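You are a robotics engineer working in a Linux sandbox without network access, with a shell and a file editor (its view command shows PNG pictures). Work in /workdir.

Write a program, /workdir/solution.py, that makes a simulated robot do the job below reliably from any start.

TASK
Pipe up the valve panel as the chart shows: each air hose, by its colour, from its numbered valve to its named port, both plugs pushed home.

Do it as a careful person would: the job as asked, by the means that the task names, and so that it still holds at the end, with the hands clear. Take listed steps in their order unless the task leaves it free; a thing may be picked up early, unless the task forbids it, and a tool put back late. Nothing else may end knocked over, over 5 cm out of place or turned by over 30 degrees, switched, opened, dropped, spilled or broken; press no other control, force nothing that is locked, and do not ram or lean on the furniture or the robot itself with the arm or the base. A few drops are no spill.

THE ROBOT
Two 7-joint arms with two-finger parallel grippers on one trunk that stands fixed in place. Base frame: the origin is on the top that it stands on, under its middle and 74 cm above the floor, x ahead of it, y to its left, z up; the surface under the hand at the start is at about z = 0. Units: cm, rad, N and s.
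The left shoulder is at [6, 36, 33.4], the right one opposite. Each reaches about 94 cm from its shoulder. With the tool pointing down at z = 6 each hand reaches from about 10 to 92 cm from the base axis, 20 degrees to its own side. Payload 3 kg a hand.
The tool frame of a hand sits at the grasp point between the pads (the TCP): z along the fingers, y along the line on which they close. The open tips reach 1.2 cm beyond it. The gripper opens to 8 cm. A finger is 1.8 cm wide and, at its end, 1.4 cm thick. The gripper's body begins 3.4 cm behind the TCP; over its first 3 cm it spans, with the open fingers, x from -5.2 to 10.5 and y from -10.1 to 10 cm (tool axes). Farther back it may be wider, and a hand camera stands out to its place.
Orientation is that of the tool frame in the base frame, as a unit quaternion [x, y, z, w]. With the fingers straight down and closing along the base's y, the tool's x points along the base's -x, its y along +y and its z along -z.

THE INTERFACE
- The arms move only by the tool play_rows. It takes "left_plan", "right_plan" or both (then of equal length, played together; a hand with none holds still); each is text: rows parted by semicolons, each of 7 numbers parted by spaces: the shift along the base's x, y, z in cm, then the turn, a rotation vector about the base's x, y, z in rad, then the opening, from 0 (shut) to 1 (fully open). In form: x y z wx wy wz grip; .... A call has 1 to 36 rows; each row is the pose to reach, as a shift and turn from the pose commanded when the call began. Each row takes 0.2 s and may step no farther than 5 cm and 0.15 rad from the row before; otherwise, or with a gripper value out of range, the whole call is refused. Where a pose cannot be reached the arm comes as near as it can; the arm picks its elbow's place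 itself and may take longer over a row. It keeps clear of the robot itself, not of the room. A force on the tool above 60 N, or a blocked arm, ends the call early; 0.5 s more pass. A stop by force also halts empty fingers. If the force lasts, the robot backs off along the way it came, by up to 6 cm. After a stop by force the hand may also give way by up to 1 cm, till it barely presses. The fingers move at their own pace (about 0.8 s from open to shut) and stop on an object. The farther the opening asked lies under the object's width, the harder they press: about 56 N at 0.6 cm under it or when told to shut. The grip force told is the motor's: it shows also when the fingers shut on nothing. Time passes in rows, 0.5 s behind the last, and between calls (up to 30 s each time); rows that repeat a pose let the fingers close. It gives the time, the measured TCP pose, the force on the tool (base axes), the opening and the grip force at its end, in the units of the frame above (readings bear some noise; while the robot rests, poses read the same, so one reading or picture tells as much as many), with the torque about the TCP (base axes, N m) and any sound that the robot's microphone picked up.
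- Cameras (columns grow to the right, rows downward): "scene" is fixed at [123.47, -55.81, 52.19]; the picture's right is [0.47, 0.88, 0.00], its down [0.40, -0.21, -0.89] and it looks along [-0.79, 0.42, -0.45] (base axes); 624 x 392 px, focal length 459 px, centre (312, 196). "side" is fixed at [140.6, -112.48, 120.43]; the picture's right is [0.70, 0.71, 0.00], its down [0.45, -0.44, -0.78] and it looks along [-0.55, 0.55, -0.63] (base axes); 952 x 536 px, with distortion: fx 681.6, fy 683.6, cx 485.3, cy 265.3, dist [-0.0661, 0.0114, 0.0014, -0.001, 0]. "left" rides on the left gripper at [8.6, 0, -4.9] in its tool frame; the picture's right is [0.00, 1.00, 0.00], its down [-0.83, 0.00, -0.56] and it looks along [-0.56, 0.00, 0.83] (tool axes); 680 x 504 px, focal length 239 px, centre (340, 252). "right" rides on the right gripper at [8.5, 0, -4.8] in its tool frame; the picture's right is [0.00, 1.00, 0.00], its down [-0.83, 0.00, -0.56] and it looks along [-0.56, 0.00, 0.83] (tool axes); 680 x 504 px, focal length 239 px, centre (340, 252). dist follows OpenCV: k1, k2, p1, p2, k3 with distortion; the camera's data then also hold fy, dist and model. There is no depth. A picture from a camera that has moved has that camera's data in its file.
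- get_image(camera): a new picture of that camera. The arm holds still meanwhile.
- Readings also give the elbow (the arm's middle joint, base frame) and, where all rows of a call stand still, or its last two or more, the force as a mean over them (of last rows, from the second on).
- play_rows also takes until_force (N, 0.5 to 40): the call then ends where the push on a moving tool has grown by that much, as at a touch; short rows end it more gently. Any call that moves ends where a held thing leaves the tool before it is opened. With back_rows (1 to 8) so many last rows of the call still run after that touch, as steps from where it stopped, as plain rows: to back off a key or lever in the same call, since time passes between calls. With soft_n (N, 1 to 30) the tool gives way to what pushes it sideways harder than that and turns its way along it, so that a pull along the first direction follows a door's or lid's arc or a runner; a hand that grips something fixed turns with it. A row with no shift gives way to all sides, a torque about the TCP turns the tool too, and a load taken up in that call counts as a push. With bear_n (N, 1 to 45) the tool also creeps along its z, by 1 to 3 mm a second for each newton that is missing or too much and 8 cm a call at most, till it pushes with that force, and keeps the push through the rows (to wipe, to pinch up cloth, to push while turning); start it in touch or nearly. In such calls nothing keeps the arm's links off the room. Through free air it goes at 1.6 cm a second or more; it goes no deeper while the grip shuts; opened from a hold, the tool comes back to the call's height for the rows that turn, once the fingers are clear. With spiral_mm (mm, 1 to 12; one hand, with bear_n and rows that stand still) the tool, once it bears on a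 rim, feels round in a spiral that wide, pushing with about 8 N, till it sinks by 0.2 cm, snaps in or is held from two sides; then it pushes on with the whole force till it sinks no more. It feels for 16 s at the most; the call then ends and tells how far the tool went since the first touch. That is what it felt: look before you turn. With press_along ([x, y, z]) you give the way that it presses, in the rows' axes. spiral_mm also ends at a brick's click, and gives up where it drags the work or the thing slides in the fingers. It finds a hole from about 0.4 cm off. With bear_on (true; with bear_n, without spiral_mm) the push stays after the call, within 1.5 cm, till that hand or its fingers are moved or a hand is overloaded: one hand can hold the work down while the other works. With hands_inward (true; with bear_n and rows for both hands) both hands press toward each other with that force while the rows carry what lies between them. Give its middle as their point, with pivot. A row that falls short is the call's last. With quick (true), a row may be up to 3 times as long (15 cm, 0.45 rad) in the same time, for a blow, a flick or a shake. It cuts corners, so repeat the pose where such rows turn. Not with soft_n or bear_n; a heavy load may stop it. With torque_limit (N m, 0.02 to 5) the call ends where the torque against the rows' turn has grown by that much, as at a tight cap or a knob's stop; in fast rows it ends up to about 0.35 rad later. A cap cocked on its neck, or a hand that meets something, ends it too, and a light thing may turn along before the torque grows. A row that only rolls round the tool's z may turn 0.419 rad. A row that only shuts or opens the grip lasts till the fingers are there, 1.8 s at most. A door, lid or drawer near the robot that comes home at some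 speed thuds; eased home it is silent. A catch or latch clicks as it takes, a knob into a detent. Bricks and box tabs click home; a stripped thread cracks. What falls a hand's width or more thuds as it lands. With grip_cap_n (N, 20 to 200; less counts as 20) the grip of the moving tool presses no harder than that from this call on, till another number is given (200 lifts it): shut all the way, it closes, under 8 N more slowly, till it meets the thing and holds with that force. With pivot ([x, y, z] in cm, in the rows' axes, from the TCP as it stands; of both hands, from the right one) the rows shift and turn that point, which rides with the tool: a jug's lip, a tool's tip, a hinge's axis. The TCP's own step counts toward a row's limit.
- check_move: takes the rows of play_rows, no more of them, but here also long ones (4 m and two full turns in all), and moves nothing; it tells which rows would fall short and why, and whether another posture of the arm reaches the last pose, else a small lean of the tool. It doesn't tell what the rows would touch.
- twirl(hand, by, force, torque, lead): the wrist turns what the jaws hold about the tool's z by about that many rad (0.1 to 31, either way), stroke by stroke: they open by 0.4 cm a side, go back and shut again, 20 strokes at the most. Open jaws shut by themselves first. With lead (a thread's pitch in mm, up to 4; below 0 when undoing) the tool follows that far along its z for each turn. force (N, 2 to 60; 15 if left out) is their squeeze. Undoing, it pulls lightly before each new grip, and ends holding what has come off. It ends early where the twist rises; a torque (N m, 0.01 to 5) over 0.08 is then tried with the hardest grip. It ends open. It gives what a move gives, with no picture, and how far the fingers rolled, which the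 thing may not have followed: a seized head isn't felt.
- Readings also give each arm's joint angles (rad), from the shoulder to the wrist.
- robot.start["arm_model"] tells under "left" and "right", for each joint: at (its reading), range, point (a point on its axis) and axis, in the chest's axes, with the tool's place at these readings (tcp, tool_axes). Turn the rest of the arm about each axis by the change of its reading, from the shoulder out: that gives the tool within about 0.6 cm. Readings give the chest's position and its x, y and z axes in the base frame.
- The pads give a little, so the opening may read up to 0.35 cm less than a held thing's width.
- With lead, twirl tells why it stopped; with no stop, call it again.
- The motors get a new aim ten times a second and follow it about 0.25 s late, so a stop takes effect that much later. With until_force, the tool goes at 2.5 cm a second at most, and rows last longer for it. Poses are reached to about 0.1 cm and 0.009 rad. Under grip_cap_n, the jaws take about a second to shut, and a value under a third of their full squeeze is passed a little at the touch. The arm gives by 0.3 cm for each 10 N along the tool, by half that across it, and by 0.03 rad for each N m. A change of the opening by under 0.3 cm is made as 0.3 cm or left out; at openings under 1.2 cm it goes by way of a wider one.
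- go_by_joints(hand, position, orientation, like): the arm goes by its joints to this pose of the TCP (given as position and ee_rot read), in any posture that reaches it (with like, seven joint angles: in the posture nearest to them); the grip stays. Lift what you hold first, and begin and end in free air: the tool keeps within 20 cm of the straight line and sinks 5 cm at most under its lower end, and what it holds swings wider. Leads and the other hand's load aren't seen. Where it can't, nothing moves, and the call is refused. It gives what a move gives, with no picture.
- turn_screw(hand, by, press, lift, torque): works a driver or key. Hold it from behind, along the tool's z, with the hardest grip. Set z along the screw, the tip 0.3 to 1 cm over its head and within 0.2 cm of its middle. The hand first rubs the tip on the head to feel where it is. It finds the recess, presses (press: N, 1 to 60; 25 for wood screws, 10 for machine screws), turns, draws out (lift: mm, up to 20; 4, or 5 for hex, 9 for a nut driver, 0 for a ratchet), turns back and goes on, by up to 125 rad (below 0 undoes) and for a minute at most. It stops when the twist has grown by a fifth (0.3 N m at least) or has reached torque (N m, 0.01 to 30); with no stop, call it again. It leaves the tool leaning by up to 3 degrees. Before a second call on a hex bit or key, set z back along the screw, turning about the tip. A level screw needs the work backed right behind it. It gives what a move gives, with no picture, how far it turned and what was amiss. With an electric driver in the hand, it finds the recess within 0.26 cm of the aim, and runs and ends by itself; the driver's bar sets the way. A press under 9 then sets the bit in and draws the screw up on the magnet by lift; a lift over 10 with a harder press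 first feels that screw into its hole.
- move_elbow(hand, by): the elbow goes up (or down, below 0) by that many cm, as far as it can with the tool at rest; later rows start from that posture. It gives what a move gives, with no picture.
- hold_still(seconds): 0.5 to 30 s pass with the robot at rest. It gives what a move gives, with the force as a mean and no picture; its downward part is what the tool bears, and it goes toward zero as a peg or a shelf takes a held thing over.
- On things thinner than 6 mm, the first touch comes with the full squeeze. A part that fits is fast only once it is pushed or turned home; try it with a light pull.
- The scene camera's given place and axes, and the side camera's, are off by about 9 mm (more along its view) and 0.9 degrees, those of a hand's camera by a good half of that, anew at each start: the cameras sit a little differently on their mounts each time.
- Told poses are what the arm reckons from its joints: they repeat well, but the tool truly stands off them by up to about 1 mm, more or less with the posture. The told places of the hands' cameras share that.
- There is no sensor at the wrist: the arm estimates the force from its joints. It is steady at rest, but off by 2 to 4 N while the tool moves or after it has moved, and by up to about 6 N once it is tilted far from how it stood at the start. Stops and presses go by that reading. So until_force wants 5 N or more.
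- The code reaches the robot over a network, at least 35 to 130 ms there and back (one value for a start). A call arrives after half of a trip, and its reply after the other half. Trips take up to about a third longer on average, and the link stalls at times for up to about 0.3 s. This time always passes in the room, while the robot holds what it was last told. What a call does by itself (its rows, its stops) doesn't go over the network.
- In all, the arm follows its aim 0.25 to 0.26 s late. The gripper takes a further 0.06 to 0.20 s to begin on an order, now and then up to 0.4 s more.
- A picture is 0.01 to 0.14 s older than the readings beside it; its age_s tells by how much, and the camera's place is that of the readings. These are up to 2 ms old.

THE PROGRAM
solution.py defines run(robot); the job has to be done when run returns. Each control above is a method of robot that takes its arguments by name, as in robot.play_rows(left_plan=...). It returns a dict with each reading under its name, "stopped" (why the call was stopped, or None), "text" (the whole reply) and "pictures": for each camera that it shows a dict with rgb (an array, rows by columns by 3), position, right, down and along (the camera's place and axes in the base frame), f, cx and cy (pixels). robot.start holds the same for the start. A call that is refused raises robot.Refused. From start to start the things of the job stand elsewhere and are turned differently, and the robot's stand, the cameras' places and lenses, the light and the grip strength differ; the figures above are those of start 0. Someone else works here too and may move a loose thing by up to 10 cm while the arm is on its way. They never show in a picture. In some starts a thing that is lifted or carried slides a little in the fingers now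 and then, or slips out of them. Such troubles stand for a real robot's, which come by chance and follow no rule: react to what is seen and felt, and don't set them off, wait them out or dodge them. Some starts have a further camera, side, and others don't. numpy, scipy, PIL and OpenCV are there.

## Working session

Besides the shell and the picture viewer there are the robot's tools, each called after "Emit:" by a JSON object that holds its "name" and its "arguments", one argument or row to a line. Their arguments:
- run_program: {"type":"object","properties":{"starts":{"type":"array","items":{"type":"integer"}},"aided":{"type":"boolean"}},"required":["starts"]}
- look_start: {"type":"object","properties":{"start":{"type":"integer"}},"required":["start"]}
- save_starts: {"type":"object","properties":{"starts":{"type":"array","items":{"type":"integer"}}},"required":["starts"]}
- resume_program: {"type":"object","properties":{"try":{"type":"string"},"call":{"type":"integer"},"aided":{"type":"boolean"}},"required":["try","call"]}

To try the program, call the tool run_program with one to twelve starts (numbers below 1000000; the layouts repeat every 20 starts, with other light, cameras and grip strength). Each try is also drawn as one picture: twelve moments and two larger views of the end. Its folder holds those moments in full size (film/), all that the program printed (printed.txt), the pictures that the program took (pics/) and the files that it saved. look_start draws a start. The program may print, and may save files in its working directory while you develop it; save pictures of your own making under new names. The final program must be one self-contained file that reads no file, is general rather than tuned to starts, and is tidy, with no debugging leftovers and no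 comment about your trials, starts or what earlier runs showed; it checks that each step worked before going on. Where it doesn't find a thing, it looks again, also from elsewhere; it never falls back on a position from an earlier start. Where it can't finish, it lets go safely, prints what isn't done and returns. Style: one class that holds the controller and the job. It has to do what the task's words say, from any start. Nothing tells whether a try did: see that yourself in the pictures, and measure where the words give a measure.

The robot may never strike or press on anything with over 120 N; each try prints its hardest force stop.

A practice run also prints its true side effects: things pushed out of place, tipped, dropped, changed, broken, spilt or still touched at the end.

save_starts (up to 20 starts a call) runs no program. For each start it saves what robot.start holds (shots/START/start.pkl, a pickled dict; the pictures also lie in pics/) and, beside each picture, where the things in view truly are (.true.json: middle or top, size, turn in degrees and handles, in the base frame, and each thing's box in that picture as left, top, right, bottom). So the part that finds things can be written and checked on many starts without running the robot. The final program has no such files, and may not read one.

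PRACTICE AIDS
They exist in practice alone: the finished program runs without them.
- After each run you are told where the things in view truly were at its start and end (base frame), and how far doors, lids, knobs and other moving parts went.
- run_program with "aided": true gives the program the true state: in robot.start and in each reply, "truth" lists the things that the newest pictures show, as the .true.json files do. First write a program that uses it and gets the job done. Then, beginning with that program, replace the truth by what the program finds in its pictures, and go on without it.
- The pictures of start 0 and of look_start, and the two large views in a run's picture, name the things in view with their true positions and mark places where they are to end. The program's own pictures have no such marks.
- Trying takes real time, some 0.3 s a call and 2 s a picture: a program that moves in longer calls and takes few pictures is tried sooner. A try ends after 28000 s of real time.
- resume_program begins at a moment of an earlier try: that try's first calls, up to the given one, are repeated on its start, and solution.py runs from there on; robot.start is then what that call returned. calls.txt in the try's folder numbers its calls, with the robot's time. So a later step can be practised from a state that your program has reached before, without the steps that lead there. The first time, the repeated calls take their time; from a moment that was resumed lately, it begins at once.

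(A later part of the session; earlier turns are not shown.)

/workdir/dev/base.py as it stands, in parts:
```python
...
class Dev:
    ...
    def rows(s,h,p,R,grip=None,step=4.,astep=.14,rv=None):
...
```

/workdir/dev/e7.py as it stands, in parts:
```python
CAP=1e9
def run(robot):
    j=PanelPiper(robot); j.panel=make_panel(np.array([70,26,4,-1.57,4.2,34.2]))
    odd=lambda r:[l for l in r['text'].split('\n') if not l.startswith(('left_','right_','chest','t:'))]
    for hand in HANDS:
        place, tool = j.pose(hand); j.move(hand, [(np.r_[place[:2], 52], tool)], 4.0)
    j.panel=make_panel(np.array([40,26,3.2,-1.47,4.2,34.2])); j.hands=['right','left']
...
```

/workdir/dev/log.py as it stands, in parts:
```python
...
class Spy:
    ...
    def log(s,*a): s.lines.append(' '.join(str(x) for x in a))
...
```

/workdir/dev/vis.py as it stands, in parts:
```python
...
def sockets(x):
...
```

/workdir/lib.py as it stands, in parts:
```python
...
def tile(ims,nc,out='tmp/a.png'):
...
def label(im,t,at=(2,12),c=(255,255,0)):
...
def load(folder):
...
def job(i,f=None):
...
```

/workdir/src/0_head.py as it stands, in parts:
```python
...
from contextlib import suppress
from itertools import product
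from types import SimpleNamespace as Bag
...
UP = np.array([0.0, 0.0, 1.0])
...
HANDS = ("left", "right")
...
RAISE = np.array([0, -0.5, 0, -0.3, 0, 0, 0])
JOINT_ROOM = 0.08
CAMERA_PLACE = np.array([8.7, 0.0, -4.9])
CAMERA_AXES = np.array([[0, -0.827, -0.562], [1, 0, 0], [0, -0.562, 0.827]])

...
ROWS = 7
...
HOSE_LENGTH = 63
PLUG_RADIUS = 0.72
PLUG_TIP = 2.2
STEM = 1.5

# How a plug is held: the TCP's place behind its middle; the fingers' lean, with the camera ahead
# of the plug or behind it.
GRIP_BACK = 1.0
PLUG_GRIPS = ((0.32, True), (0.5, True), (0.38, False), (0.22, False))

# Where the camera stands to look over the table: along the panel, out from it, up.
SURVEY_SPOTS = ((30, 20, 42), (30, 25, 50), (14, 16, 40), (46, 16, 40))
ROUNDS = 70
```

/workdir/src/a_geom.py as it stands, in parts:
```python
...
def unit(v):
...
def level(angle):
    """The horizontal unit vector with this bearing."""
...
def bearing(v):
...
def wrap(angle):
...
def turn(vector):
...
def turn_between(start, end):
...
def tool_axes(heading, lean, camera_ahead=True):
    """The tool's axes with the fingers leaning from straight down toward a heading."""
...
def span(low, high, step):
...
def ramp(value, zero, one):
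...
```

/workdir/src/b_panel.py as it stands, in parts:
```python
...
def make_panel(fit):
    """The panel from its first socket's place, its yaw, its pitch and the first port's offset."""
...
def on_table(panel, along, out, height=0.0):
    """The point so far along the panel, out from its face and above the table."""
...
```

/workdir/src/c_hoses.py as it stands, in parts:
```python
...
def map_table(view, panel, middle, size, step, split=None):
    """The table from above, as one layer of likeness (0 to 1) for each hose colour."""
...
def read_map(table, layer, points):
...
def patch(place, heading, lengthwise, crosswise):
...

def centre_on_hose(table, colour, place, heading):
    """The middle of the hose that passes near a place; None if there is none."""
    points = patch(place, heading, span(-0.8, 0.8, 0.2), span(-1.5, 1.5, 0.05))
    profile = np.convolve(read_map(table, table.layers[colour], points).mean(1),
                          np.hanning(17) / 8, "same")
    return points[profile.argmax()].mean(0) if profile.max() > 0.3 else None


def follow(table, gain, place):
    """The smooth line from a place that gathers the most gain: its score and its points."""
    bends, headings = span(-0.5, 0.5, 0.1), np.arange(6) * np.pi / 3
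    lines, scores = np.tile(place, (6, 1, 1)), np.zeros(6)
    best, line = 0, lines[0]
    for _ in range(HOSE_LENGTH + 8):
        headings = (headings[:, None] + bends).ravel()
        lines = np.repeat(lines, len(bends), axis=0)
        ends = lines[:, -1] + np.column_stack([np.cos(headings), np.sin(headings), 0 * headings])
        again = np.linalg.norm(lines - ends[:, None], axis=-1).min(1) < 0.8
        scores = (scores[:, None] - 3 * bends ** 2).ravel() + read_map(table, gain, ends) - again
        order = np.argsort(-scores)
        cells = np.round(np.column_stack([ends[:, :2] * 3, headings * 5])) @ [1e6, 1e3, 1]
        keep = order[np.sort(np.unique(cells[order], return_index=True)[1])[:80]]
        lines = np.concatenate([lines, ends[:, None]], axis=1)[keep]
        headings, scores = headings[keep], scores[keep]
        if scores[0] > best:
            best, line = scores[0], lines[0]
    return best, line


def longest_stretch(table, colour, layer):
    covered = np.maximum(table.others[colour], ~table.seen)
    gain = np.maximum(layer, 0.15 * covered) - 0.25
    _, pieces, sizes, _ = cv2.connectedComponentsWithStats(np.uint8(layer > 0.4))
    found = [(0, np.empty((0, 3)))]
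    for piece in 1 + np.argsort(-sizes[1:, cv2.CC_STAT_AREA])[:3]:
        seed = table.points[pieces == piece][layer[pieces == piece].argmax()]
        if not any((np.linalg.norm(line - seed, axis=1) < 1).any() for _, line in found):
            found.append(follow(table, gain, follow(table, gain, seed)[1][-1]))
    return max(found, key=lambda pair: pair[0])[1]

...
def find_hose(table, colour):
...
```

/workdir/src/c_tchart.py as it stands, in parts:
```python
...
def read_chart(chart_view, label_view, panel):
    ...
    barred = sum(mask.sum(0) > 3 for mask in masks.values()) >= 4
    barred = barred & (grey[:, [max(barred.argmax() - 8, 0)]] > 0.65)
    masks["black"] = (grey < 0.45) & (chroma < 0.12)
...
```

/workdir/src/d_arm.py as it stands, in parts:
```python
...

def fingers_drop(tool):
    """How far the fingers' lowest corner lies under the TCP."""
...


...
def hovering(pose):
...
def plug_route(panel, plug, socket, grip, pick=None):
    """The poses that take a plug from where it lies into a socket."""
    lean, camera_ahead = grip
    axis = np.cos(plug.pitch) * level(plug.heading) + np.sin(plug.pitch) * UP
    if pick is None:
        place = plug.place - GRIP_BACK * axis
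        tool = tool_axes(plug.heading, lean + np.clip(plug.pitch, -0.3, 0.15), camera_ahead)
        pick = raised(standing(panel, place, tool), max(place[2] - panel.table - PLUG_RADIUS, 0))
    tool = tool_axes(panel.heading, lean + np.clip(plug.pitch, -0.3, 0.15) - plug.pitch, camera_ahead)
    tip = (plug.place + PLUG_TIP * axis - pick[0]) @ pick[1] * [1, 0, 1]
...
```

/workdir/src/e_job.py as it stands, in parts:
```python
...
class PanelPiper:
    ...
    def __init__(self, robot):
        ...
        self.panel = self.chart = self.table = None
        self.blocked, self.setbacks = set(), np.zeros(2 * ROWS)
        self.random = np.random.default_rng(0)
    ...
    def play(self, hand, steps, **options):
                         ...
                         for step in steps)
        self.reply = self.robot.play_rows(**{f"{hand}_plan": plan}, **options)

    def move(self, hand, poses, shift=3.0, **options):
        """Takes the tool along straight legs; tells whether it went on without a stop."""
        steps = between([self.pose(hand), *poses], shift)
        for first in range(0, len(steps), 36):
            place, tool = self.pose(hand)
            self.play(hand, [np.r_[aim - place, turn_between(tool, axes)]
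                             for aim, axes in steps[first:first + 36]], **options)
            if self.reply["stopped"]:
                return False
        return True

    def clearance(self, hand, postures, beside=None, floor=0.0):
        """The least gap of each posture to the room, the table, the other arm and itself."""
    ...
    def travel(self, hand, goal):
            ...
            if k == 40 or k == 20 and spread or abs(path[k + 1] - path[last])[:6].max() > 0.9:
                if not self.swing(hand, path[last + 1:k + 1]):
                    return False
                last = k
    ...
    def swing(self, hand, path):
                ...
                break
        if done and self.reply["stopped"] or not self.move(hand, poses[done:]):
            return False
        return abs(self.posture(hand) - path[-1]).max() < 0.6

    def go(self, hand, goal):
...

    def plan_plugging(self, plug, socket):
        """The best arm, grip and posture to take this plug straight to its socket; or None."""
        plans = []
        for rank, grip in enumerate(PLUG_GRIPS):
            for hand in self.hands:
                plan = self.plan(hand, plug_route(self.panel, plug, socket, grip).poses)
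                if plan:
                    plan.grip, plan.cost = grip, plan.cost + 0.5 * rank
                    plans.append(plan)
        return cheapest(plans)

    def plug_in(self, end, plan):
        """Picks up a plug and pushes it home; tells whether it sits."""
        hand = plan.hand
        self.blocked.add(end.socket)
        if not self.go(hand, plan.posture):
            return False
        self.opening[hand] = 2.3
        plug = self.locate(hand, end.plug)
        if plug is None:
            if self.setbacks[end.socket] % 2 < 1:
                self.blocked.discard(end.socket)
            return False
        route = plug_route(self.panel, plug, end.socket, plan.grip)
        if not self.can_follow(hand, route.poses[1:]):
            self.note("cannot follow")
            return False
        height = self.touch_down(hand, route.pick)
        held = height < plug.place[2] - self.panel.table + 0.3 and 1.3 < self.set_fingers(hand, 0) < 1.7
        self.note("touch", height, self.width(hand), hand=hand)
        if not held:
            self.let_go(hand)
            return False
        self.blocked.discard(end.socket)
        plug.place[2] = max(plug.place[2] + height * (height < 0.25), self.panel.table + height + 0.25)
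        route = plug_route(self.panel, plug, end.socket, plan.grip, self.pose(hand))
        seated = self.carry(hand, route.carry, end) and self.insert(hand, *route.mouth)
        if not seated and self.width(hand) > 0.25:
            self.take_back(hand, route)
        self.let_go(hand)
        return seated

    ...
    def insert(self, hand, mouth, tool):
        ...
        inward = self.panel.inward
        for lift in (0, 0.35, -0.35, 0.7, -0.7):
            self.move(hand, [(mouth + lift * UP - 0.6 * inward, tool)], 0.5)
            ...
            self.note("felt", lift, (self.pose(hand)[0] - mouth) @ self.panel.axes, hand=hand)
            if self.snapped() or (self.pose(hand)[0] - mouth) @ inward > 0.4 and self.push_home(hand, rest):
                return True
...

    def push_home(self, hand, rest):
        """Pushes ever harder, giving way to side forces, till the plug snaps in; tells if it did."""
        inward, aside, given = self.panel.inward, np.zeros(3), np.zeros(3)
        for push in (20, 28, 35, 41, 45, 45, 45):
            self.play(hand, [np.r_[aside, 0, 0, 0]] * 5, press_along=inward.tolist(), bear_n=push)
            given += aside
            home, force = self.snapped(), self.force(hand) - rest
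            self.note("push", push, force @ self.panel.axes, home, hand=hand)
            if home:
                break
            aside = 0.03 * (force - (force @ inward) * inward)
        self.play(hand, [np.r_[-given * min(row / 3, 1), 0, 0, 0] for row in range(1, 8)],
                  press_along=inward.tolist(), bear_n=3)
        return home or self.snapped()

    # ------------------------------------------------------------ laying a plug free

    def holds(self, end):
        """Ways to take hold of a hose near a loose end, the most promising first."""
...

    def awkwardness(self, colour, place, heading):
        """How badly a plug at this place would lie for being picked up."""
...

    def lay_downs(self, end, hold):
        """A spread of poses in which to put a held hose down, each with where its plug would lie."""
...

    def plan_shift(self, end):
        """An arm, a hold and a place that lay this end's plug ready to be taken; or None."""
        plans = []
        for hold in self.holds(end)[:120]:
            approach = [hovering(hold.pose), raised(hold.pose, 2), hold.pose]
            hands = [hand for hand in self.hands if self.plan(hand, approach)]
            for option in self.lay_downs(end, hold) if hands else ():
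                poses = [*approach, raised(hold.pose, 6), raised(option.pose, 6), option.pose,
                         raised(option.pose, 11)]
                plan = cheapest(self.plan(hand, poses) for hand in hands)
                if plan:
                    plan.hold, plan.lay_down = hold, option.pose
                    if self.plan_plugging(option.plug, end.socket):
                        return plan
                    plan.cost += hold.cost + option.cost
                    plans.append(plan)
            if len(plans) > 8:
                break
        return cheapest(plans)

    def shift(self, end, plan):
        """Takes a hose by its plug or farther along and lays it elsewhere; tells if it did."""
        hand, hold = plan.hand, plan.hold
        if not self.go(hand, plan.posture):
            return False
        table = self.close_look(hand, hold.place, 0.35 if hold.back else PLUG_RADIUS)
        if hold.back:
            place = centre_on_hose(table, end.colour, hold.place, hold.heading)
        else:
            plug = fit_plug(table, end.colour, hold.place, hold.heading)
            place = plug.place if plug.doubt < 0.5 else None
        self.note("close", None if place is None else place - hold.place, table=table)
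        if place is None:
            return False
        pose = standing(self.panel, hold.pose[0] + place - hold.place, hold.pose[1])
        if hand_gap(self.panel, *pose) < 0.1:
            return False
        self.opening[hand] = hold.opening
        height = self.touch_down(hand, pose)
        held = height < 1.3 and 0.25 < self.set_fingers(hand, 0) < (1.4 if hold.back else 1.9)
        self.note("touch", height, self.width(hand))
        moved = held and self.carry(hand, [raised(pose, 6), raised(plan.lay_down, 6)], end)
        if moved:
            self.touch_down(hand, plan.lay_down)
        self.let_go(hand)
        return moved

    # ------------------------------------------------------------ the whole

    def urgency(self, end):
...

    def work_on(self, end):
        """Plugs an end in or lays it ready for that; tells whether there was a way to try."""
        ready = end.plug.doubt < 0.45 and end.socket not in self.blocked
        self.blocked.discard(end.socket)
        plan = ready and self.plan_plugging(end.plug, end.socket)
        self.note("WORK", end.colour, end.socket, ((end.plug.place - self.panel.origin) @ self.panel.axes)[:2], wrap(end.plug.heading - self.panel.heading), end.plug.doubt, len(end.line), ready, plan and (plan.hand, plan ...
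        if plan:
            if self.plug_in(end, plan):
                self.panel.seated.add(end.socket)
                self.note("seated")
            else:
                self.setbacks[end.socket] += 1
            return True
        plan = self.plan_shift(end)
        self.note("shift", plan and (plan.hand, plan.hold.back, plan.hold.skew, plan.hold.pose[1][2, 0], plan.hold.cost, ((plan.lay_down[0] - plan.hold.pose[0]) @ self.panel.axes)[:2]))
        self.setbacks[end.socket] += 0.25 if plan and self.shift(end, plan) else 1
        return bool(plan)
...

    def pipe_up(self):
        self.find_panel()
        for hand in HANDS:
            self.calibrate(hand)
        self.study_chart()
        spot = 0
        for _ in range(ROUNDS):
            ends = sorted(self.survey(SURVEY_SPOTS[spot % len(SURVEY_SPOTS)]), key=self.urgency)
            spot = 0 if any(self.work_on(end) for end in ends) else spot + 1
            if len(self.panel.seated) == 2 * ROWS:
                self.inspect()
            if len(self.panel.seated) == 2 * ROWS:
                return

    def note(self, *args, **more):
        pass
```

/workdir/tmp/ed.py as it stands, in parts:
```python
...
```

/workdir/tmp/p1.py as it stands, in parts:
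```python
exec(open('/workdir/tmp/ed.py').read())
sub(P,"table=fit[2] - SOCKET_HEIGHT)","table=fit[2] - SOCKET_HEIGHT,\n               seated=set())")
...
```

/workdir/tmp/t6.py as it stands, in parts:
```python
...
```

```bash
cd /workdir && cat > tmp/t10.py <<'E'
exec(open('lib.py').read())
import re
D=[]
for f in sorted(glob.glob('runs/011*')):
    L=open(f+'/log.txt').read().split('\n'); W=[k for k,l in enumerate(L) if ' WORK ' in l]
    if len(W)<2: continue
    j,V=job(int(f.split('start')[1]),f); P=j.panel; cache={}
    def T(n):
        if n not in cache: cache[n]=map_table([v for v in V if v.n<=n and 'survey' in v.tag][-1],P,on_table(P,30,22,.6),(130,64),.15)
        return cache[n]
    for a,b in zip(W,W[1:]):
        seg=L[a:b]
        if not any('carried True' in l for l in seg) or not any('shift (' in l for l in seg): continue
        c=seg[0].split()[3]; k=[i for i,l in enumerate(seg) if 'carried' in l][0]
        def pose(l):
            q=np.array(re.search(r' q \[([^]]*)\]',l).group(1).split(),float); h=dict(l='left',r='right')[l.split()[3]]
            return np.array(eval(re.search(r'\[[^]]*\]',l).group(0))),chain(j.arms[h],q)[2][0]
        p0,p1=pose(seg[k-3]),pose(seg[k+3]); sh=[l for l in seg if 'shift (' in l][0].split()
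        D.append(dict(f=f,n=seg[0].split()[1],c=c,l0=find_hose(T(int(seg[0].split()[1])),c),l1=find_hose(T(int(L[b].split()[1])),c),p0=p0[0],p1=p1[0],swing=turn_between(p0[1],p1[1])[2]+float(sh[5]),fit=P.fit))
pickle.dump(D,open('tmp/D.pkl','wb')); print(len(D))
E
python3 tmp/t10.py
cat > tmp/t11.py <<'E'
exec(open('lib.py').read())
D=[d for d in pickle.load(open('tmp/D.pkl','rb')) if np.linalg.norm(d['p1']-d['p0'])>6]
def dragged(line, index, steps, swings, S=14, A=10):
    """How a hose lies after its point at index was carried by each step and turned by each swing."""
    lines = np.tile(line @ [1, 1j, 0], (len(steps), 1))
    for _ in range(4):
        old = lines.copy()
        lines[:, index] += steps @ [1, 1j, 0] / 4
        for k in [*range(index - 1, -1, -1), *range(index + 1, len(line))]:
            last = k + np.sign(index - k)
            link = old[:, k] - old[:, last]
            trailing = np.angle(A + (old[:, last] - lines[:, last]) / link)
            stiff = np.exp(-((k - index) / S) ** 2)
            lines[:, k] = lines[:, last] + link * np.exp(1j * (stiff * swings / 4 + (1 - stiff) * trailing))
    return np.stack([lines.real, lines.imag, 0 * lines.real + line[0, 2]], -1)
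def pred(d,**k):
    i=np.linalg.norm(d['l0']-d['p0'],axis=1).argmin(); return dragged(d['l0'],i,(d['p1']-d['p0'])[None],np.array([d['swing']]),**k)[0]
for S in (4,8,12,16):
  print(S,[round(float(np.median([np.linalg.norm(pred(d,S=S,A=A)[:,None]-d['l1'],axis=-1).min(0).mean() for d in D])),2) for A in (5,8,12,16,22)])
ims=[]
for d in D[:30]:
    P=make_panel(d['fit']); im=np.zeros((150,320,3),np.uint8)+50
    f=lambda p:np.int32(np.round((((np.asarray(p)-P.origin)@P.axes)[...,:2]*[1,-1]+[22,6])*3))
    cv2.line(im,f(P.sockets[0]).tolist(),f(P.sockets[-1]).tolist(),(150,150,150),2)
    for l,c in((d['l0'],(255,255,255)),(d['l1'],(0,255,0)),(pred(d,S=8,A=12),(255,80,80))): cv2.polylines(im,[f(l)],False,c,1,cv2.LINE_AA)
    cv2.line(im,f(d['p0']).tolist(),f(d['p1']).tolist(),(255,255,0),1)
    ims.append(label(im,d['f'][14:]+' '+d['n']))
tile(ims,5)
E
python3 tmp/t11.py
```

```text
59
4 [2.12, 1.94, 1.83, 1.89, 2.19]
8 [1.76, 1.67, 1.65, 1.79, 2.11]
12 [1.76, 1.54, 1.85, 2.07, 2.28]
16 [1.63, 1.79, 1.96, 2.16, 2.51]
```

View /workdir/tmp/a.png

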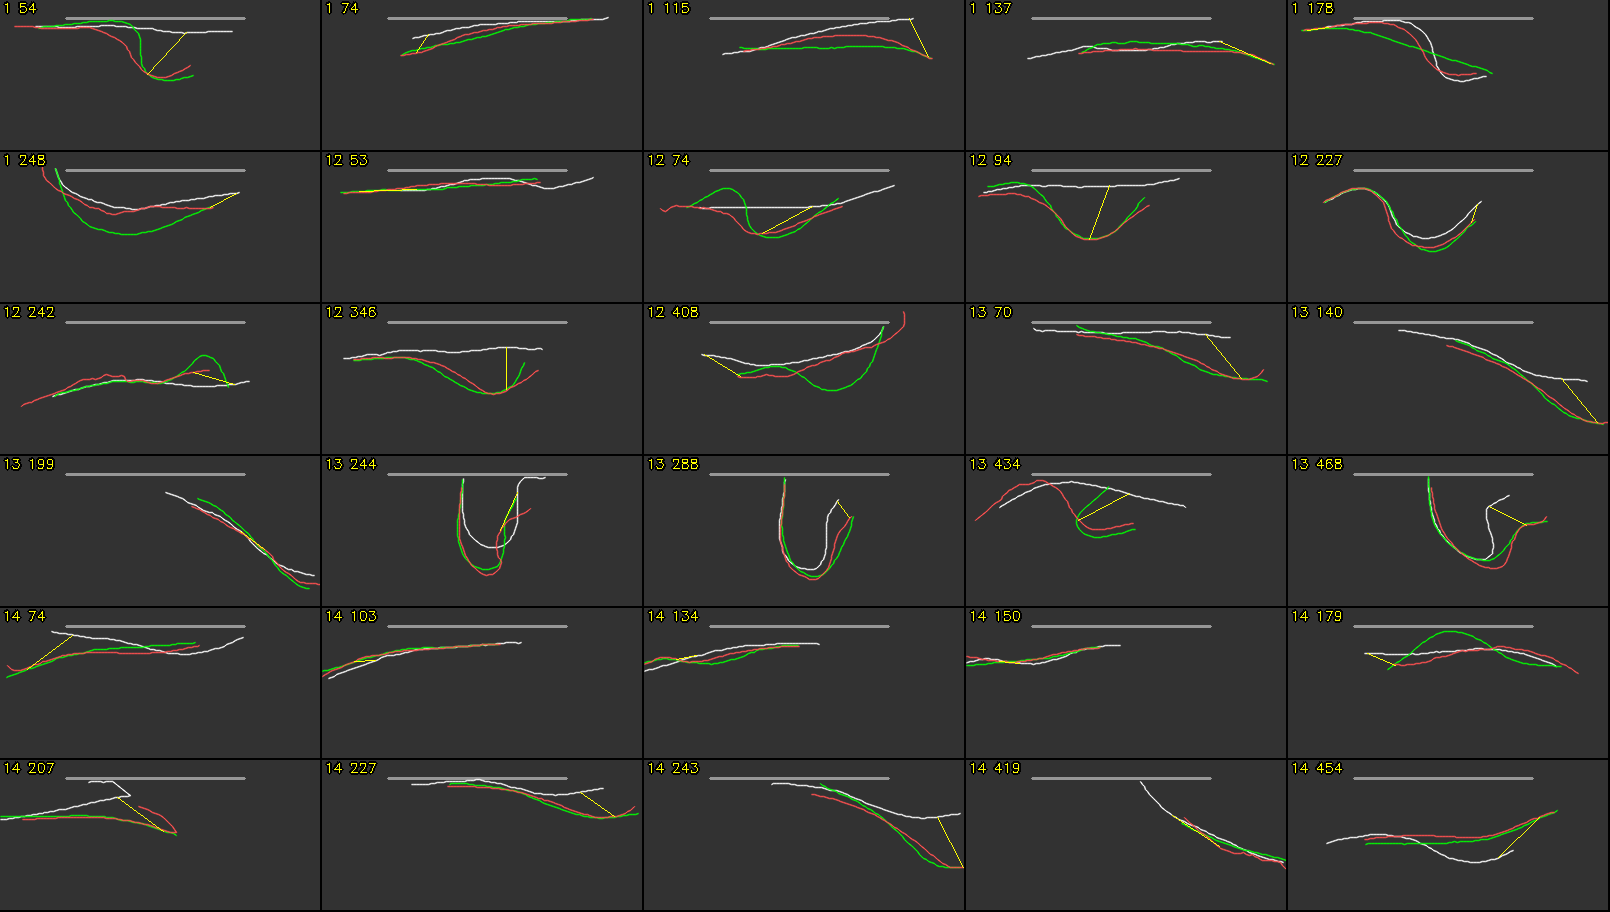

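```bash
cd /workdir && cp -r src tmp/src_v1 && cat > tmp/p2.py <<'E'
exec(open('tmp/ed.py').read())
sub(H,'''# How a plug is held: the TCP's place behind its middle; the fingers' lean, with the camera ahead
# of the plug or behind it.
GRIP_BACK = 1.0
PLUG_GRIPS = ((0.32, True), (0.5, True), (0.38, False), (0.22, False))
''','''# How a plug is held: the TCP's place behind its middle; the fingers' lean, the camera ahead of the
# plug or behind it, and the hand's roll about the plug at the socket.
GRIP_BACK = 1.0
PLUG_GRIPS = [(lean, ahead, roll) for roll in (0, 0.22, -0.22)
              for lean, ahead in ((0.32, True), (0.5, True), (0.38, False), (0.22, False), (0.7, True))]

# How a plug is worked home: the push (N), and how far its nose is turned up and aside.
PUSHES = ((20, 0.025, 0), (28, 0.04, 0), (36, 0.05, 0), (38, 0.12, 0), (38, -0.04, 0), (44, 0.05, 0.05),
          (44, 0.05, -0.05), (44, 0.2, 0), (44, 0.03, 0), (44, -0.14, 0))
''')
sub(H,'ROUNDS = 70','ROUNDS = 90')
sub(A,'lean, camera_ahead = grip','lean, camera_ahead, roll = grip')
sub(A,'''    axis = np.cos(plug.pitch)''','''    lean += np.clip(plug.pitch, -0.3, 0.15)
    axis = np.cos(plug.pitch)''')
sub(A,'tool_axes(plug.heading, lean + np.clip(plug.pitch, -0.3, 0.15), camera_ahead)','tool_axes(plug.heading, lean, camera_ahead)')
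sub(A,'tool = tool_axes(panel.heading, lean + np.clip(plug.pitch, -0.3, 0.15) - plug.pitch, camera_ahead)','tool = turn(roll * panel.inward) @ tool_axes(panel.heading, lean - plug.pitch, camera_ahead)')
put(C,'centre_on_hose','''
def centre_on_hose(table, colour, place, heading):
    """The middle of the hose that passes near a place; None if there is none."""
    points = patch(place, heading, span(-0.8, 0.8, 0.2), span(-3, 3, 0.05))
    profile = np.convolve(read_map(table, table.layers[colour], points).mean(1),
                          np.hanning(17) / 8, "same")
    return points[profile.argmax()].mean(0) if profile.max() > 0.3 else None


def straddle(table, colour, place, heading):
    """The narrowest stand on bare table for fingers that close across a heading; or None."""
    aside = span(-6, 6, 0.1)
    points = patch(place, heading, span(-0.9, 0.9, 0.15), aside)
    own, others = (read_map(table, layers[colour], points) > 0.55
                   for layers in (table.layers, table.others))
    taken = np.convolve(own.any(1) | (abs(aside) < 0.3), np.ones(21), "same") \\
        + np.convolve(others.any(1), np.ones(15), "same")
    free = aside[taken == 0]
    low, high = free[free < 0].max(initial=-9), free[free > 0].min(initial=9)
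    if high - low - FINGER > 8:
        return None
    return Bag(place=place + (low + high) / 2 * level(heading + np.pi / 2), opening=high - low - FINGER,
               strays=others[(low < aside) & (aside < high)].sum() / 80)


def dragged(line, index, steps, swings):
    """How a hose comes to lie if its point at index is carried by each step and turned by each swing."""
    lines = np.tile(line @ [1, 1j, 0], (len(steps), 1))
    for _ in range(4):
        old = lines.copy()
        lines[:, index] += steps @ [1, 1j, 0] / 4
        for k in [*range(index - 1, -1, -1), *range(index + 1, len(line))]:
            last = k + np.sign(index - k)
            link = old[:, k] - old[:, last] + 1e-9
            trailing = np.angle(8 + (old[:, last] - lines[:, last]) / link)
            stiff = np.exp(-((k - index) / 11) ** 2)
            lines[:, k] = lines[:, last] + link * np.exp(1j * (stiff * swings / 4 + (1 - stiff) * trailing))
    return np.stack([lines.real, lines.imag, np.full(lines.shape, line[0, 2])], -1)
''')
sub(H,'JOINT_ROOM = 0.08\n','JOINT_ROOM = 0.08\nFINGER = 1.4\n')
put(J,'move','''
    def move(self, hand, poses, shift=3.0, **options):
        """Takes the tool along straight legs; tells whether it got there without a stop."""
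        steps = between([self.pose(hand), *poses], shift)
        while steps:
            (place, tool), rows, steps = self.pose(hand), steps[:36], steps[36:]
            self.play(hand, [np.r_[aim - place, turn_between(tool, axes)] for aim, axes in rows], **options)
            (place, tool), (aim, axes) = self.pose(hand), rows[-1]
            if self.reply["stopped"] or np.linalg.norm(np.r_[aim - place, 10 * turn_between(tool, axes)]) > 1.5:
                return False
        return True
''')
sub(J,'''                if not self.swing(hand, path[last + 1:k + 1]):
                    return False''','''                if abs(self.posture(hand) - path[last]).max() > 0.6 \\
                        or not self.swing(hand, path[last + 1:k + 1]):
                    return False''')
sub(J,'''        if done and self.reply["stopped"] or not self.move(hand, poses[done:]):
            return False
        return abs(self.posture(hand) - path[-1]).max() < 0.6
''','''        return not (done and self.reply["stopped"]) and self.move(hand, poses[done:])
''')
sub(J,'self.blocked, self.setbacks = set(), np.zeros(2 * ROWS)','self.ends, self.misses, self.setbacks = [], [], np.zeros(2 * ROWS)')
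put(J,'plan_plugging','''
    def plan_plugging(self, plug, socket):
        """The best arm, grip and posture to take this plug straight to its socket; or None."""
        best = None
        for (rank, grip), hand in product(enumerate(PLUG_GRIPS), self.hands):
            if best and best.cost < 0.5 * rank + 0.8:
                break
            plan = self.plan(hand, plug_route(self.panel, plug, socket, grip).poses)
            if plan:
                plan.grip, plan.cost = grip, plan.cost + 0.5 * rank
                best = cheapest([best, plan])
        return best
''')
put(J,'plug_in','''
    def plug_in(self, end, plan):
        """Picks up a plug and pushes it home; tells whether it sits."""
        hand = plan.hand
        if not self.go(hand, plan.posture):
            return False
        self.opening[hand] = 2.3
        plug = self.locate(hand, end.plug)
        if plug is None:
            return False
        route = plug_route(self.panel, plug, end.socket, plan.grip)
        if not self.can_follow(hand, route.poses[1:]):
            self.note("cannot follow")
            return False
        height = self.touch_down(hand, route.pick)
        held = height < plug.place[2] - self.panel.table + 0.3 and 1.3 < self.set_fingers(hand, 0) < 1.7
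        self.note("touch", height, self.width(hand), hand=hand)
        seated = False
        if held:
            plug.place[2] = max(plug.place[2] + height * (height < 0.25), self.panel.table + height + 0.25)
            route = plug_route(self.panel, plug, end.socket, plan.grip, self.pose(hand))
            seated = self.carry(hand, route.carry, end) and self.insert(hand, *route.mouth)
            if seated:
                self.panel.seated.add(end.socket)
                self.note("seated")
            elif self.width(hand) > 0.25:
                self.take_back(hand, route)
        self.let_go(hand)
        return seated
''')
sub(J,'for lift in (0, 0.35, -0.35, 0.7, -0.7):','for lift in (0, -0.45, 0.45):')
sub(J,'@ inward > 0.4 and','@ inward > 0.3 and')
put(J,'push_home','''
    def push_home(self, hand, rest):
        """Pushes and rocks the plug, giving way to side forces, till it snaps in; tells if it did."""
        inward, aside, given = self.panel.inward, np.zeros(3), np.zeros(6)
        parts = np.minimum(np.arange(1, 8) / 4, 1)[:, None]
        for push, pitch, yaw in PUSHES:
            rock = self.panel.axes @ [pitch, 0, yaw] - given[3:]
            step = np.r_[aside + np.cross(inward, rock) * (GRIP_BACK + PLUG_TIP - STEM / 3), rock]
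            self.play(hand, parts * step, press_along=inward.tolist(), bear_n=push)
            given += step
            home, force = self.snapped(), self.force(hand) - rest
            self.note("push", f"{push}/{pitch}/{yaw}", force @ self.panel.axes, home, hand=hand)
            if home or self.width(hand) < 1.2:
                break
            aside = 0.03 * (force - (force @ inward) * inward)
        self.play(hand, parts * -given, press_along=inward.tolist(), bear_n=3)
        return home or self.snapped()
''')
put(J,'holds','''
    def missed(self, colour, place):
        """How often it has come to nothing to grip this hose at about this place."""
        return sum(name == colour and np.linalg.norm(place - spot) < 2 for name, spot in self.misses)

    def holds(self, end, back):
        """Ways to take hold of a hose so far behind its plug, the most promising first."""
        place, heading, holds = end.plug.place - 0.4 * level(end.plug.heading), end.plug.heading, []
        if back:
            place, heading = end.line[back], bearing(end.line[back - 2] - end.line[back + 2])
        for skew in (0, 0.4, -0.4) + ((0.8, -0.8, 1.15, -1.15) if back else ()):
            stand = straddle(self.table, end.colour, place, heading + skew)
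            for lean, ahead in product((0, 0.35, -0.35, 0.75, -0.75), (True, False)) if stand else ():
                pose = standing(self.panel, stand.place, tool_axes(heading + skew, lean, ahead))
                cost = (0.12 * back + 2 * abs(skew) + abs(lean) + 6 * stand.strays
                        + 6 * self.missed(end.colour, place))
                if min(hand_gap(self.panel, *pose), fingers_gap(self.panel, *pose, stand.opening)) > 0.5:
                    holds.append(Bag(back=back, place=place, heading=heading, skew=skew, pose=pose, cost=cost))
        return sorted(holds, key=lambda hold: hold.cost)
''')
put(J,'awkwardness','''
    def awkwardness(self, colour, lines):
        """How badly the plug at the head of each line would lie for being picked up."""
        panel, places, ahead = self.panel, lines[:, 0], unit(lines[:, 0] - lines[:, 3])

        def around(lengthwise, crosswise):
            return np.array([places + a * ahead + b * np.cross(UP, ahead)
                             for a, b in product(lengthwise, crosswise)])

        gaps = room_distance(panel, around([-2], [0, -9, -5, 5, 9]) + 4 * UP)
        along, depth, _ = ((places - panel.origin) @ panel.axes).T
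        cramped = np.min([np.linalg.norm((places - arm.shoulder)[:, :2], axis=1)
                          for arm in self.arms.values()], axis=0)
        crowds = [read_map(self.table, self.table.others[colour], around(*spans)).mean(0)
                  for spans in ((span(-3, 1.5, 0.75), span(-2.8, 2.8, 0.4)),
                                (span(-5, 3, 1), span(-4.5, 4.5, 0.5)))]
        return np.maximum([1.0 * (4.5 - gaps.min(0)), 0.7 * (10 - gaps[0]), 0.5 * (29 - cramped),
                           0.5 * (places[:, 0] - 72), 0.3 * (20 - places[:, 0]),
                           0.5 * (abs(places[:, 1]) - 55), 0.3 * (abs(along - 30) - 42),
                           0.2 * (depth + 12), 16 * crowds[0], 10 * crowds[1]], 0).sum(0)
''')
put(J,'lay_downs','''
    def lay_downs(self, end, back):
        """A spread of steps and swings for a hose held so far back, the most promising first."""
        line, held = end.line, max(back, 1)
        far, way, swings = np.array(list(product((4, 7, 10, 14, 19, 25), np.arange(16) * np.pi / 8,
                                                 span(-1.5, 1.5, 0.5)))).T
        ahead = unit(line[held - 1] - line[held + 2])
        steps = np.outer(far * np.cos(way), ahead) + np.outer(far * np.sin(way), np.cross(UP, ahead))
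        lines = dragged(line, held, steps, swings)
        pushed = [np.maximum((lines[:, tip] - line[tip]) @ unit(line[tip] - line[near]), 0)
                  for tip, near in ((0, 3), (-1, -4))]
        costs = (self.awkwardness(end.colour, lines) + 0.05 * far + 1.2 * abs(swings)
                 + 0.3 * min(back / 20, 1) ** 2 * pushed[0] + 0.15 * pushed[1]
                 + np.maximum(8 - room_distance(self.panel, lines[:, :45:3]), 0).mean(1)
                 + self.setbacks[end.socket] * self.random.random(len(far)))
        for other in self.ends:
            if other.colour != end.colour:
                costs += 1.5 * (np.linalg.norm(lines - other.plug.place, axis=-1).min(1) < 2.5)
        if end.anchor is None:
            costs += 0.5 * self.awkwardness(end.colour, lines[:, ::-1])
        else:
            leash = max(HOSE_LENGTH - back - 9, np.linalg.norm(line[held] - end.anchor))
            costs[np.linalg.norm(lines[:, held] - end.anchor, axis=1) > leash] = np.inf
        options = []
        while len(options) < 12 and np.isfinite(costs.min()):
            best = costs.argmin()
            plug = Bag(place=lines[best, 0], heading=bearing(lines[best, 0] - lines[best, 3]), pitch=0.0)
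            options.append(Bag(step=steps[best], swing=swings[best], cost=costs[best], plug=plug))
            costs[np.linalg.norm(steps - steps[best], axis=1) + 6 * abs(swings - swings[best]) < 7] = np.inf
        return options
''')
put(J,'plan_shift','''
    def plan_shift(self, end):
        """An arm, a hold and a step that lay this end's plug ready to be taken; or None."""
        choices, plans = [], []
        for back in (0, 5, 7, 9, 12, 15, 19, 23, 28, 34, 41, 49, 57)[int(end.plug.doubt > 0.5):]:
            if back > len(end.line) - (6 if end.anchor is None else 16):
                break
            reachable = (hold for hold in self.holds(end, back)
                         if any(self.plan(hand, [hovering(hold.pose), hold.pose]) for hand in self.hands))
            holds = list(islice(reachable, 4))
            choices += [(holds, option) for option in self.lay_downs(end, back)] if holds else []
        for holds, option in sorted(choices, key=lambda choice: choice[0][0].cost + choice[1].cost):
            for hold in holds:
                plan = cheapest(self.plan(hand, shift_route(hold, option).poses) for hand in self.hands)
                if plan:
                    plan.hold, plan.option = hold, option
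                    plan.cost = hold.cost + option.cost + 8 * (not self.plan_plugging(option.plug, end.socket))
                    plans.append(plan)
                    break
            if len(plans) > 20 or plans and cheapest(plans).cost < holds[0].cost + option.cost + 1:
                break
        return cheapest(plans)
''')
put(J,'shift','''
    def shift(self, end, plan):
        """Takes a hose by its plug or farther along and lays it elsewhere; tells if it did."""
        hand, hold = plan.hand, plan.hold
        if not self.go(hand, plan.posture):
            return False
        table = self.close_look(hand, hold.place, 0.35 if hold.back else PLUG_RADIUS)
        place = centre_on_hose(table, end.colour, hold.place, hold.heading)
        stand = place is not None and straddle(table, end.colour, place, hold.heading + hold.skew)
        self.note("close", place - hold.place if stand else None, stand and (stand.opening, stand.strays), table=table)
        if not stand:
            return False
        hold.pose = standing(self.panel, stand.place, hold.pose[1])
        route = shift_route(hold, plan.option)
        if fingers_gap(self.panel, *hold.pose, stand.opening) < 0.1 or not self.can_follow(hand, route.poses[1:]):
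            self.note("cannot follow")
            return False
        self.opening[hand] = stand.opening
        height = self.touch_down(hand, route.pick)
        held = height < 1.3 and 0.2 < self.set_fingers(hand, 0) < (1.6 if hold.back else 2.3)
        self.note("touch", height, self.width(hand))
        moved = held and self.carry(hand, route.carry, end)
        if moved:
            self.touch_down(hand, route.lay_down)
        elif held and self.width(hand) > 0.2:
            self.take_back(hand, route)
        self.let_go(hand)
        return moved
''')
sub(J,'and self.width(hand) > 0.25\n','and self.width(hand) > 0.2\n')
sub(J,'elif self.width(hand) > 0.25','elif self.width(hand) > 0.2')
put(J,'work_on','''
    def work_on(self, end):
        """Plugs an end in or lays it ready for that; tells whether there was a way to try."""
        direct = end.plug.doubt < 0.45 and self.plan_plugging(end.plug, end.socket)
        detour = (not direct or self.missed(end.colour, end.plug.place)) and self.plan_shift(end)
        self.note("WORK", end.colour, end.socket, ((end.plug.place - self.panel.origin) @ self.panel.axes)[:2], wrap(end.plug.heading - self.panel.heading), end.plug.doubt, len(end.line), not (direct and detour), direct and (direct.hand, direct.grip, direct.cost), end=end)
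        if detour:
            self.note("shift", (detour.hand, detour.hold.back, detour.hold.skew, detour.hold.pose[1][2, 0], detour.cost, (detour.option.step @ self.panel.axes)[:2], detour.option.swing))
            done, place = self.shift(end, detour), detour.hold.place
        else:
            done, place = direct and self.plug_in(end, direct), end.plug.place
        self.setbacks[end.socket] += 0.25 if done else 1
        if not done:
            self.misses.append((end.colour, place))
        return bool(direct or detour)
''')
sub(J,'''            ends = sorted(self.survey(SURVEY_SPOTS[spot % len(SURVEY_SPOTS)]), key=self.urgency)
            spot = 0 if any(self.work_on(end) for end in ends) else spot + 1''','''            self.ends = sorted(self.survey(SURVEY_SPOTS[spot % len(SURVEY_SPOTS)]), key=self.urgency)
            spot = 0 if any(self.work_on(end) for end in self.ends) else spot + 1''')
sub(A,'def fingers_drop(tool):','''def fingers_gap(panel, place, tool, opening):
    """The gap between the open fingers and the room."""
    corners = list(product((-1, 1), (-opening / 2 - FINGER, opening / 2 + FINGER), (1.2, -3.4)))
    return room_distance(panel, place + corners @ tool.T).min()


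def fingers_drop(tool):''')
open(A,'a').write('''
def shift_route(hold, option):
    """The poses that take a hose from a hold to where it is laid down."""
    pick = hold.pose
    lay_down = (np.r_[(hold.place + option.step)[:2], pick[0][2]],
                turn((option.swing - hold.skew) * UP) @ pick[1])
    carry = [raised(pick, 2), raised(pick, 5), raised(lay_down, 6)]
    return Bag(pick=pick, carry=carry, lay_down=lay_down,
               poses=[hovering(pick), raised(pick, 2), pick, *carry, lay_down, raised(lay_down, 11)])

''')
sub(H,'import product','import islice, product')
E
python3 tmp/p2.py && cat > tmp/t3.py <<'E'
exec(open('lib.py').read())
for i in map(int,sys.argv[1:]):
    j,V=job(i); P=j.panel; v=[v for v in V if v.tag.startswith('run')][0]
    j.table=map_table(v,P,on_table(P,30,22,.6),(130,64),.15); out=[]; t=time.time()
    j.ends=sorted([e for c in j.chart for e in j.loose_ends(c)],key=j.urgency)
    for e in j.ends:
        u,d,_=(e.plug.place-P.origin)@P.axes; pl=j.plan_plugging(e.plug,e.socket); s='%s(%d,%d)'%(e.colour[:3],u,-d)
        if pl: s=pl.hand[0]+str(PLUG_GRIPS.index(pl.grip))
        else:
            t1=time.time(); p=j.plan_shift(e); s+='-' if not p else 'S%d/%.1f c%d>(%d,%d) %ds'%(p.hold.back,p.hold.skew,p.cost,*((p.option.plug.place-P.origin)@P.axes)[:2]*[1,-1],time.time()-t1)
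        out.append(s)
    print(i,round(time.time()-t),' '.join(out),flush=True)
E
export OMP_NUM_THREADS=1 OPENBLAS_NUM_THREADS=1; (timeout 550 python3 tmp/t3.py 0 8 13 4 > tmp/o1 2>&1 &) ; timeout 550 python3 tmp/t3.py 1 12 14 18 5 > tmp/o2 2>&1; sleep 20; cat tmp/o1 tmp/o2
```

```text
0 10 bla(60,3)S15/-1.1 c11>(43,17) 1s bla(0,4)S12/-0.4 c9>(2,16) 1s yel(49,2)S12/1.1 c11>(48,12) 0s l0 r2 r2 r0 r2 r0 yel(-13,4)S12/1.1 c16>(0,17) 1s l0 r2 l2 red(-8,25)S12/0.0 c5>(0,17) 1s
8 15 bla(0,5)S0/0.4 c9>(5,18) 1s blu(54,2)- bla(63,5)S0/-0.4 c6>(46,12) 1s yel(2,10)S0/0.0 c5>(-7,12) 0s l2 blu(-8,0)S0/0.0 c12>(-6,17) 1s r0 r0 l11 l10 gre(56,21)S12/0.0 c4>(47,13) 2s red(-1,25)S5/-0.4 c9>(-7,17) 2s red(58,38)S7/0.0 c7>(44,14) 2s r1
13 9 bla(1,2)S57/-0.8 c25>(-8,1) 0s r0 bla(64,4)S0/0.0 c10>(71,12) 0s r0 r0 l0 r0 r0 r0 r0 r2 r0 red(55,32)S23/0.0 c10>(41,16) 1s whi(66,29)S0/0.0 c1>(71,15) 2s
4 10 blu(7,3)S9/-1.1 c9>(14,32) 1s yel(48,1)S7/1.1 c12>(58,15) 1s bla(64,5)S0/0.0 c6>(62,29) 1s bla(2,9)S23/0.4 c11>(11,13) 1s r0 r0 yel(-11,0)S34/0.4 c15>(8,9) 1s r0 r0 r4 r0 r1 r0 r0
1 16 yel(54,4)S7/1.1 c9>(41,14) 0s ora(8,6)S5/-1.1 c10>(17,9) 0s bla(0,8)S0/-0.4 c7>(11,11) 1s bla(62,7)S7/-0.8 c7>(45,14) 1s r3 r0 r0 r0 ora(71,0)S5/0.0 c10>(77,12) 1s gre(59,18)S0/0.4 c5>(73,15) 2s l0 r2 whi(59,21)S23/0.0 c10>(73,18) 2s red(6,30)S0/0.0 c4>(15,24) 1s
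12 17 yel(4,6)S15/1.1 c12>(20,23) 1s r0 ora(60,5)S12/0.4 c8>(41,11) 1s r0 bla(56,9)S0/-0.4 c9>(43,15) 0s yel(67,2)S0/0.0 c12>(70,2) 3s l2 r0 whi(60,19)S5/1.1 c10>(69,8) 3s whi(-2,24)S0/0.4 c7>(-21,15) 2s r0 r0 l2 gre(74,15)S0/0.0 c5>(75,4) 2s
14 10 bla(53,3)S57/1.1 c40>(55,3) 1s yel(3,8)S5/0.8 c4>(7,11) 1s ora(6,4)S12/-1.1 c8>(12,11) 1s bla(-9,1)S0/0.0 c12>(-3,8) 0s r0 r3 l0 r0 l0 r0 red(52,24)S5/0.0 c5>(59,14) 2s r2 r0 r0
18 11 bla(58,2)S28/1.1 c18>(37,9) 1s bla(-3,1)S0/0.4 c10>(-11,17) 0s yel(4,8)S5/-0.4 c5>(-13,13) 1s r0 r1 r5 r0 r0 r0 l0 r1 l0 red(66,29)S5/0.0 c7>(54,8) 2s whi(74,20)S19/0.0 c7>(51,22) 1s
5 6 bla(54,1)S5/0.8 c9>(47,24) 1s yel(6,5)S15/-0.4 c7>(3,10) 1s bla(-5,4)S34/-0.4 c12>(2,11) 0s l0 r0 r2 l0 l0 r1 l0 r2 l5 r2 r0
```

```bash
cd /workdir && cat > tmp/t.py <<'E'
exec(open('lib.py').read())
j,V=job(14); P=j.panel
for u in (12,47):
  for skew in (.8,1.0,1.15,1.25,1.4,1.57):
    out=[]
    for lean,ahead in ((.35,True),(.75,True),(.9,True),(.35,False),(.45,False)):
        op=min(8,(1.2+1.8*np.sin(skew))/np.cos(skew)) if skew<1.3 else 0; r=[]
        for f in (lambda p:hand_gap(P,*p),lambda p:fingers_gap(P,*p,op)):
            r.append(next((d for d in span(0.5,12,.1) if f(standing(P,on_table(P,u,d),tool_axes(P.heading-np.pi/2+skew,lean,ahead)))>.3),99))
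        out.append('%.1f/%.1f'%tuple(r))
    print(u,skew,*out)
v=[v for v in V if v.tag.startswith('calib')]; print(len(v)); tile([x.rgb[:380] for x in v[:2]],2)
E
python3 tmp/t.py
```

```text
12 0.8 7.9/3.5 6.7/3.7 6.2/3.7 7.9/3.5 7.6/3.6
12 1.0 7.5/3.6 5.0/3.8 4.5/3.8 6.4/3.6 6.0/3.7
12 1.15 7.9/3.6 3.6/3.8 3.0/3.8 5.1/3.6 4.7/3.6
12 1.25 8.1/3.3 2.6/3.5 2.0/3.5 4.2/3.3 3.8/3.4
12 1.4 8.4/1.9 1.2/2.1 0.6/2.1 3.8/1.9 3.1/2.0
12 1.57 8.5/1.7 0.5/1.9 0.5/1.9 3.6/1.7 2.9/1.8
47 0.8 7.9/3.5 6.7/3.7 6.2/3.7 7.9/3.5 7.6/3.6
47 1.0 6.4/3.6 5.0/3.8 4.5/3.8 6.4/3.6 6.0/3.7
47 1.15 5.1/3.6 3.6/3.8 3.0/3.8 5.1/3.6 4.7/3.6
47 1.25 4.2/3.3 2.6/3.5 2.0/3.5 4.2/3.3 3.8/3.4
47 1.4 2.8/1.9 1.2/2.1 0.6/2.1 3.8/1.9 3.1/2.0
47 1.57 1.2/1.7 0.5/1.9 0.5/1.9 3.6/1.7 2.9/1.8
14
```

View /workdir/tmp/a.png

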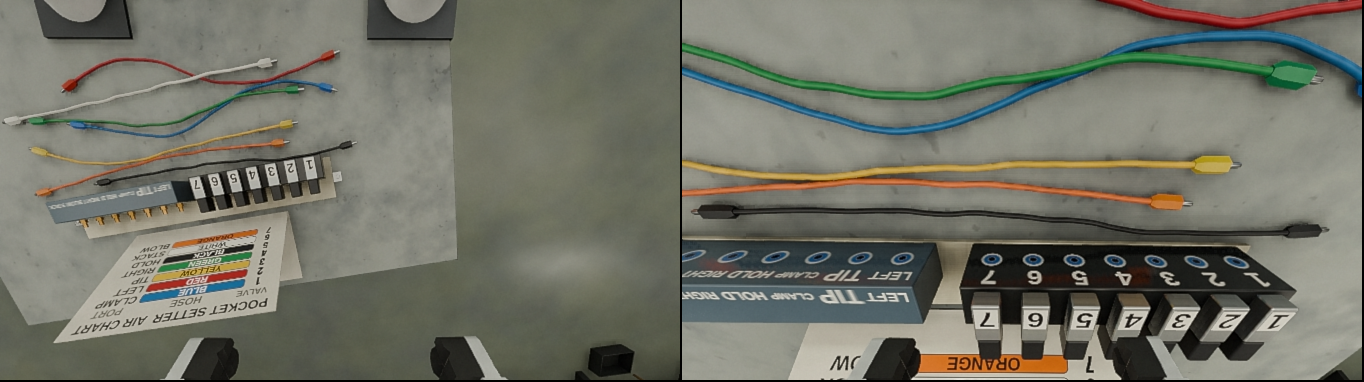

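```bash
cd /workdir && cat > tmp/p3.py <<'E'
exec(open('tmp/ed.py').read())
sub(J,'''        costs = (self.awkwardness(end.colour, lines) + 0.05 * far + 1.2 * abs(swings)
                 + 0.3 * min(back / 20, 1) ** 2 * pushed[0] + 0.15 * pushed[1]
                 + np.maximum(8 - room_distance(self.panel, lines[:, :45:3]), 0).mean(1)
''','''        penned = ramp(room_distance(self.panel, lines[:, ::3]), 8, 4)
        costs = (self.awkwardness(end.colour, lines) + 0.05 * far + 1.2 * abs(swings)
                 + 2 * ramp(back, 12, 30) * pushed[0] + 0.15 * pushed[1]
                 + 0.6 * np.cumprod(penned, 1).sum(1) + 0.25 * penned.sum(1)
''')
sub(J,'0.3 * (abs(along - 30) - 42)','0.6 * (abs(along - 30) - 41)')
put(J,'pipe_up','''
    def pipe_up(self):
        self.find_panel()
        for hand in HANDS:
            self.calibrate(hand)
        if not self.hands:
            raise RuntimeError("the sockets were not found")
        self.study_chart()
        spot = 0
        for _ in range(ROUNDS):
            self.ends = sorted(self.survey(SURVEY_SPOTS[spot % len(SURVEY_SPOTS)]), key=self.urgency)
            spot = 0 if any(self.work_on(end) for end in self.ends) else spot + 1
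            if len(self.panel.seated) == 2 * ROWS:
                self.inspect()
            if len(self.panel.seated) == 2 * ROWS:
                return
            if spot > 2 * len(SURVEY_SPOTS):
                break
        raise RuntimeError("found no way to finish")

    def unfinished(self):
        """Names the plugs that are not home."""
        if not self.chart:
            return "all hoses"
        return ", ".join(f"the {colour} hose at its {side}" for colour, sockets in self.chart.items()
                         for side, socket in zip(("valve", "port"), sockets)
                         if socket not in self.panel.seated)

    def do_job(self):
        try:
            self.pipe_up()
        except (RuntimeError, self.robot.Refused) as trouble:
            for hand in HANDS:
                if self.opening[hand] == 0:
                    with suppress(self.robot.Refused):
                        self.let_go(hand)
            print(f"Not plugged in: {self.unfinished()} ({trouble}).")
''')
open(J,'a').write('''

def run(robot):
    PanelPiper(robot).do_job()
''')
sub(J,'''        self.reply = self.robot.play_rows(**{f"{hand}_plan": plan}, **options)
''','''        self.reply = self.robot.play_rows(**{f"{hand}_plan": plan}, **options)
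''')
E
python3 tmp/p3.py; export OMP_NUM_THREADS=1 OPENBLAS_NUM_THREADS=1; (timeout 550 python3 tmp/t3.py 13 14 18 17 2>&1 | cut -c1-200 > tmp/o1  &) ; python3 tmp/t6.py runs/011*; sed -i 's/, 0)\]\] > 0.65)/, 0)]] > 0.5)/' src/c_tchart.py; echo; python3 tmp/t6.py runs/011*; echo; sleep 30; cat tmp/o1
```

```text
011_start0 [True, True, True, True, None] 011_start1 [True, True] 011_start12 [True] 011_start13 [True] 011_start14 [True] 011_start16 [True, True, True, True] 011_start3 [True, True, True] 011_start4 [None, None, True, None, None] 011_start5 [True, True, True, None, None] 011_start8 [True, True] 
011_start0 [True, True, True, True, None] 011_start1 [True, True] 011_start12 [True] 011_start13 [True] 011_start14 [True] 011_start16 [True, True, True, True] 011_start3 [True, True, True] 011_start4 [None, None, True, None, None] 011_start5 [True, True, True, None, None] 011_start8 [True, True] 
```

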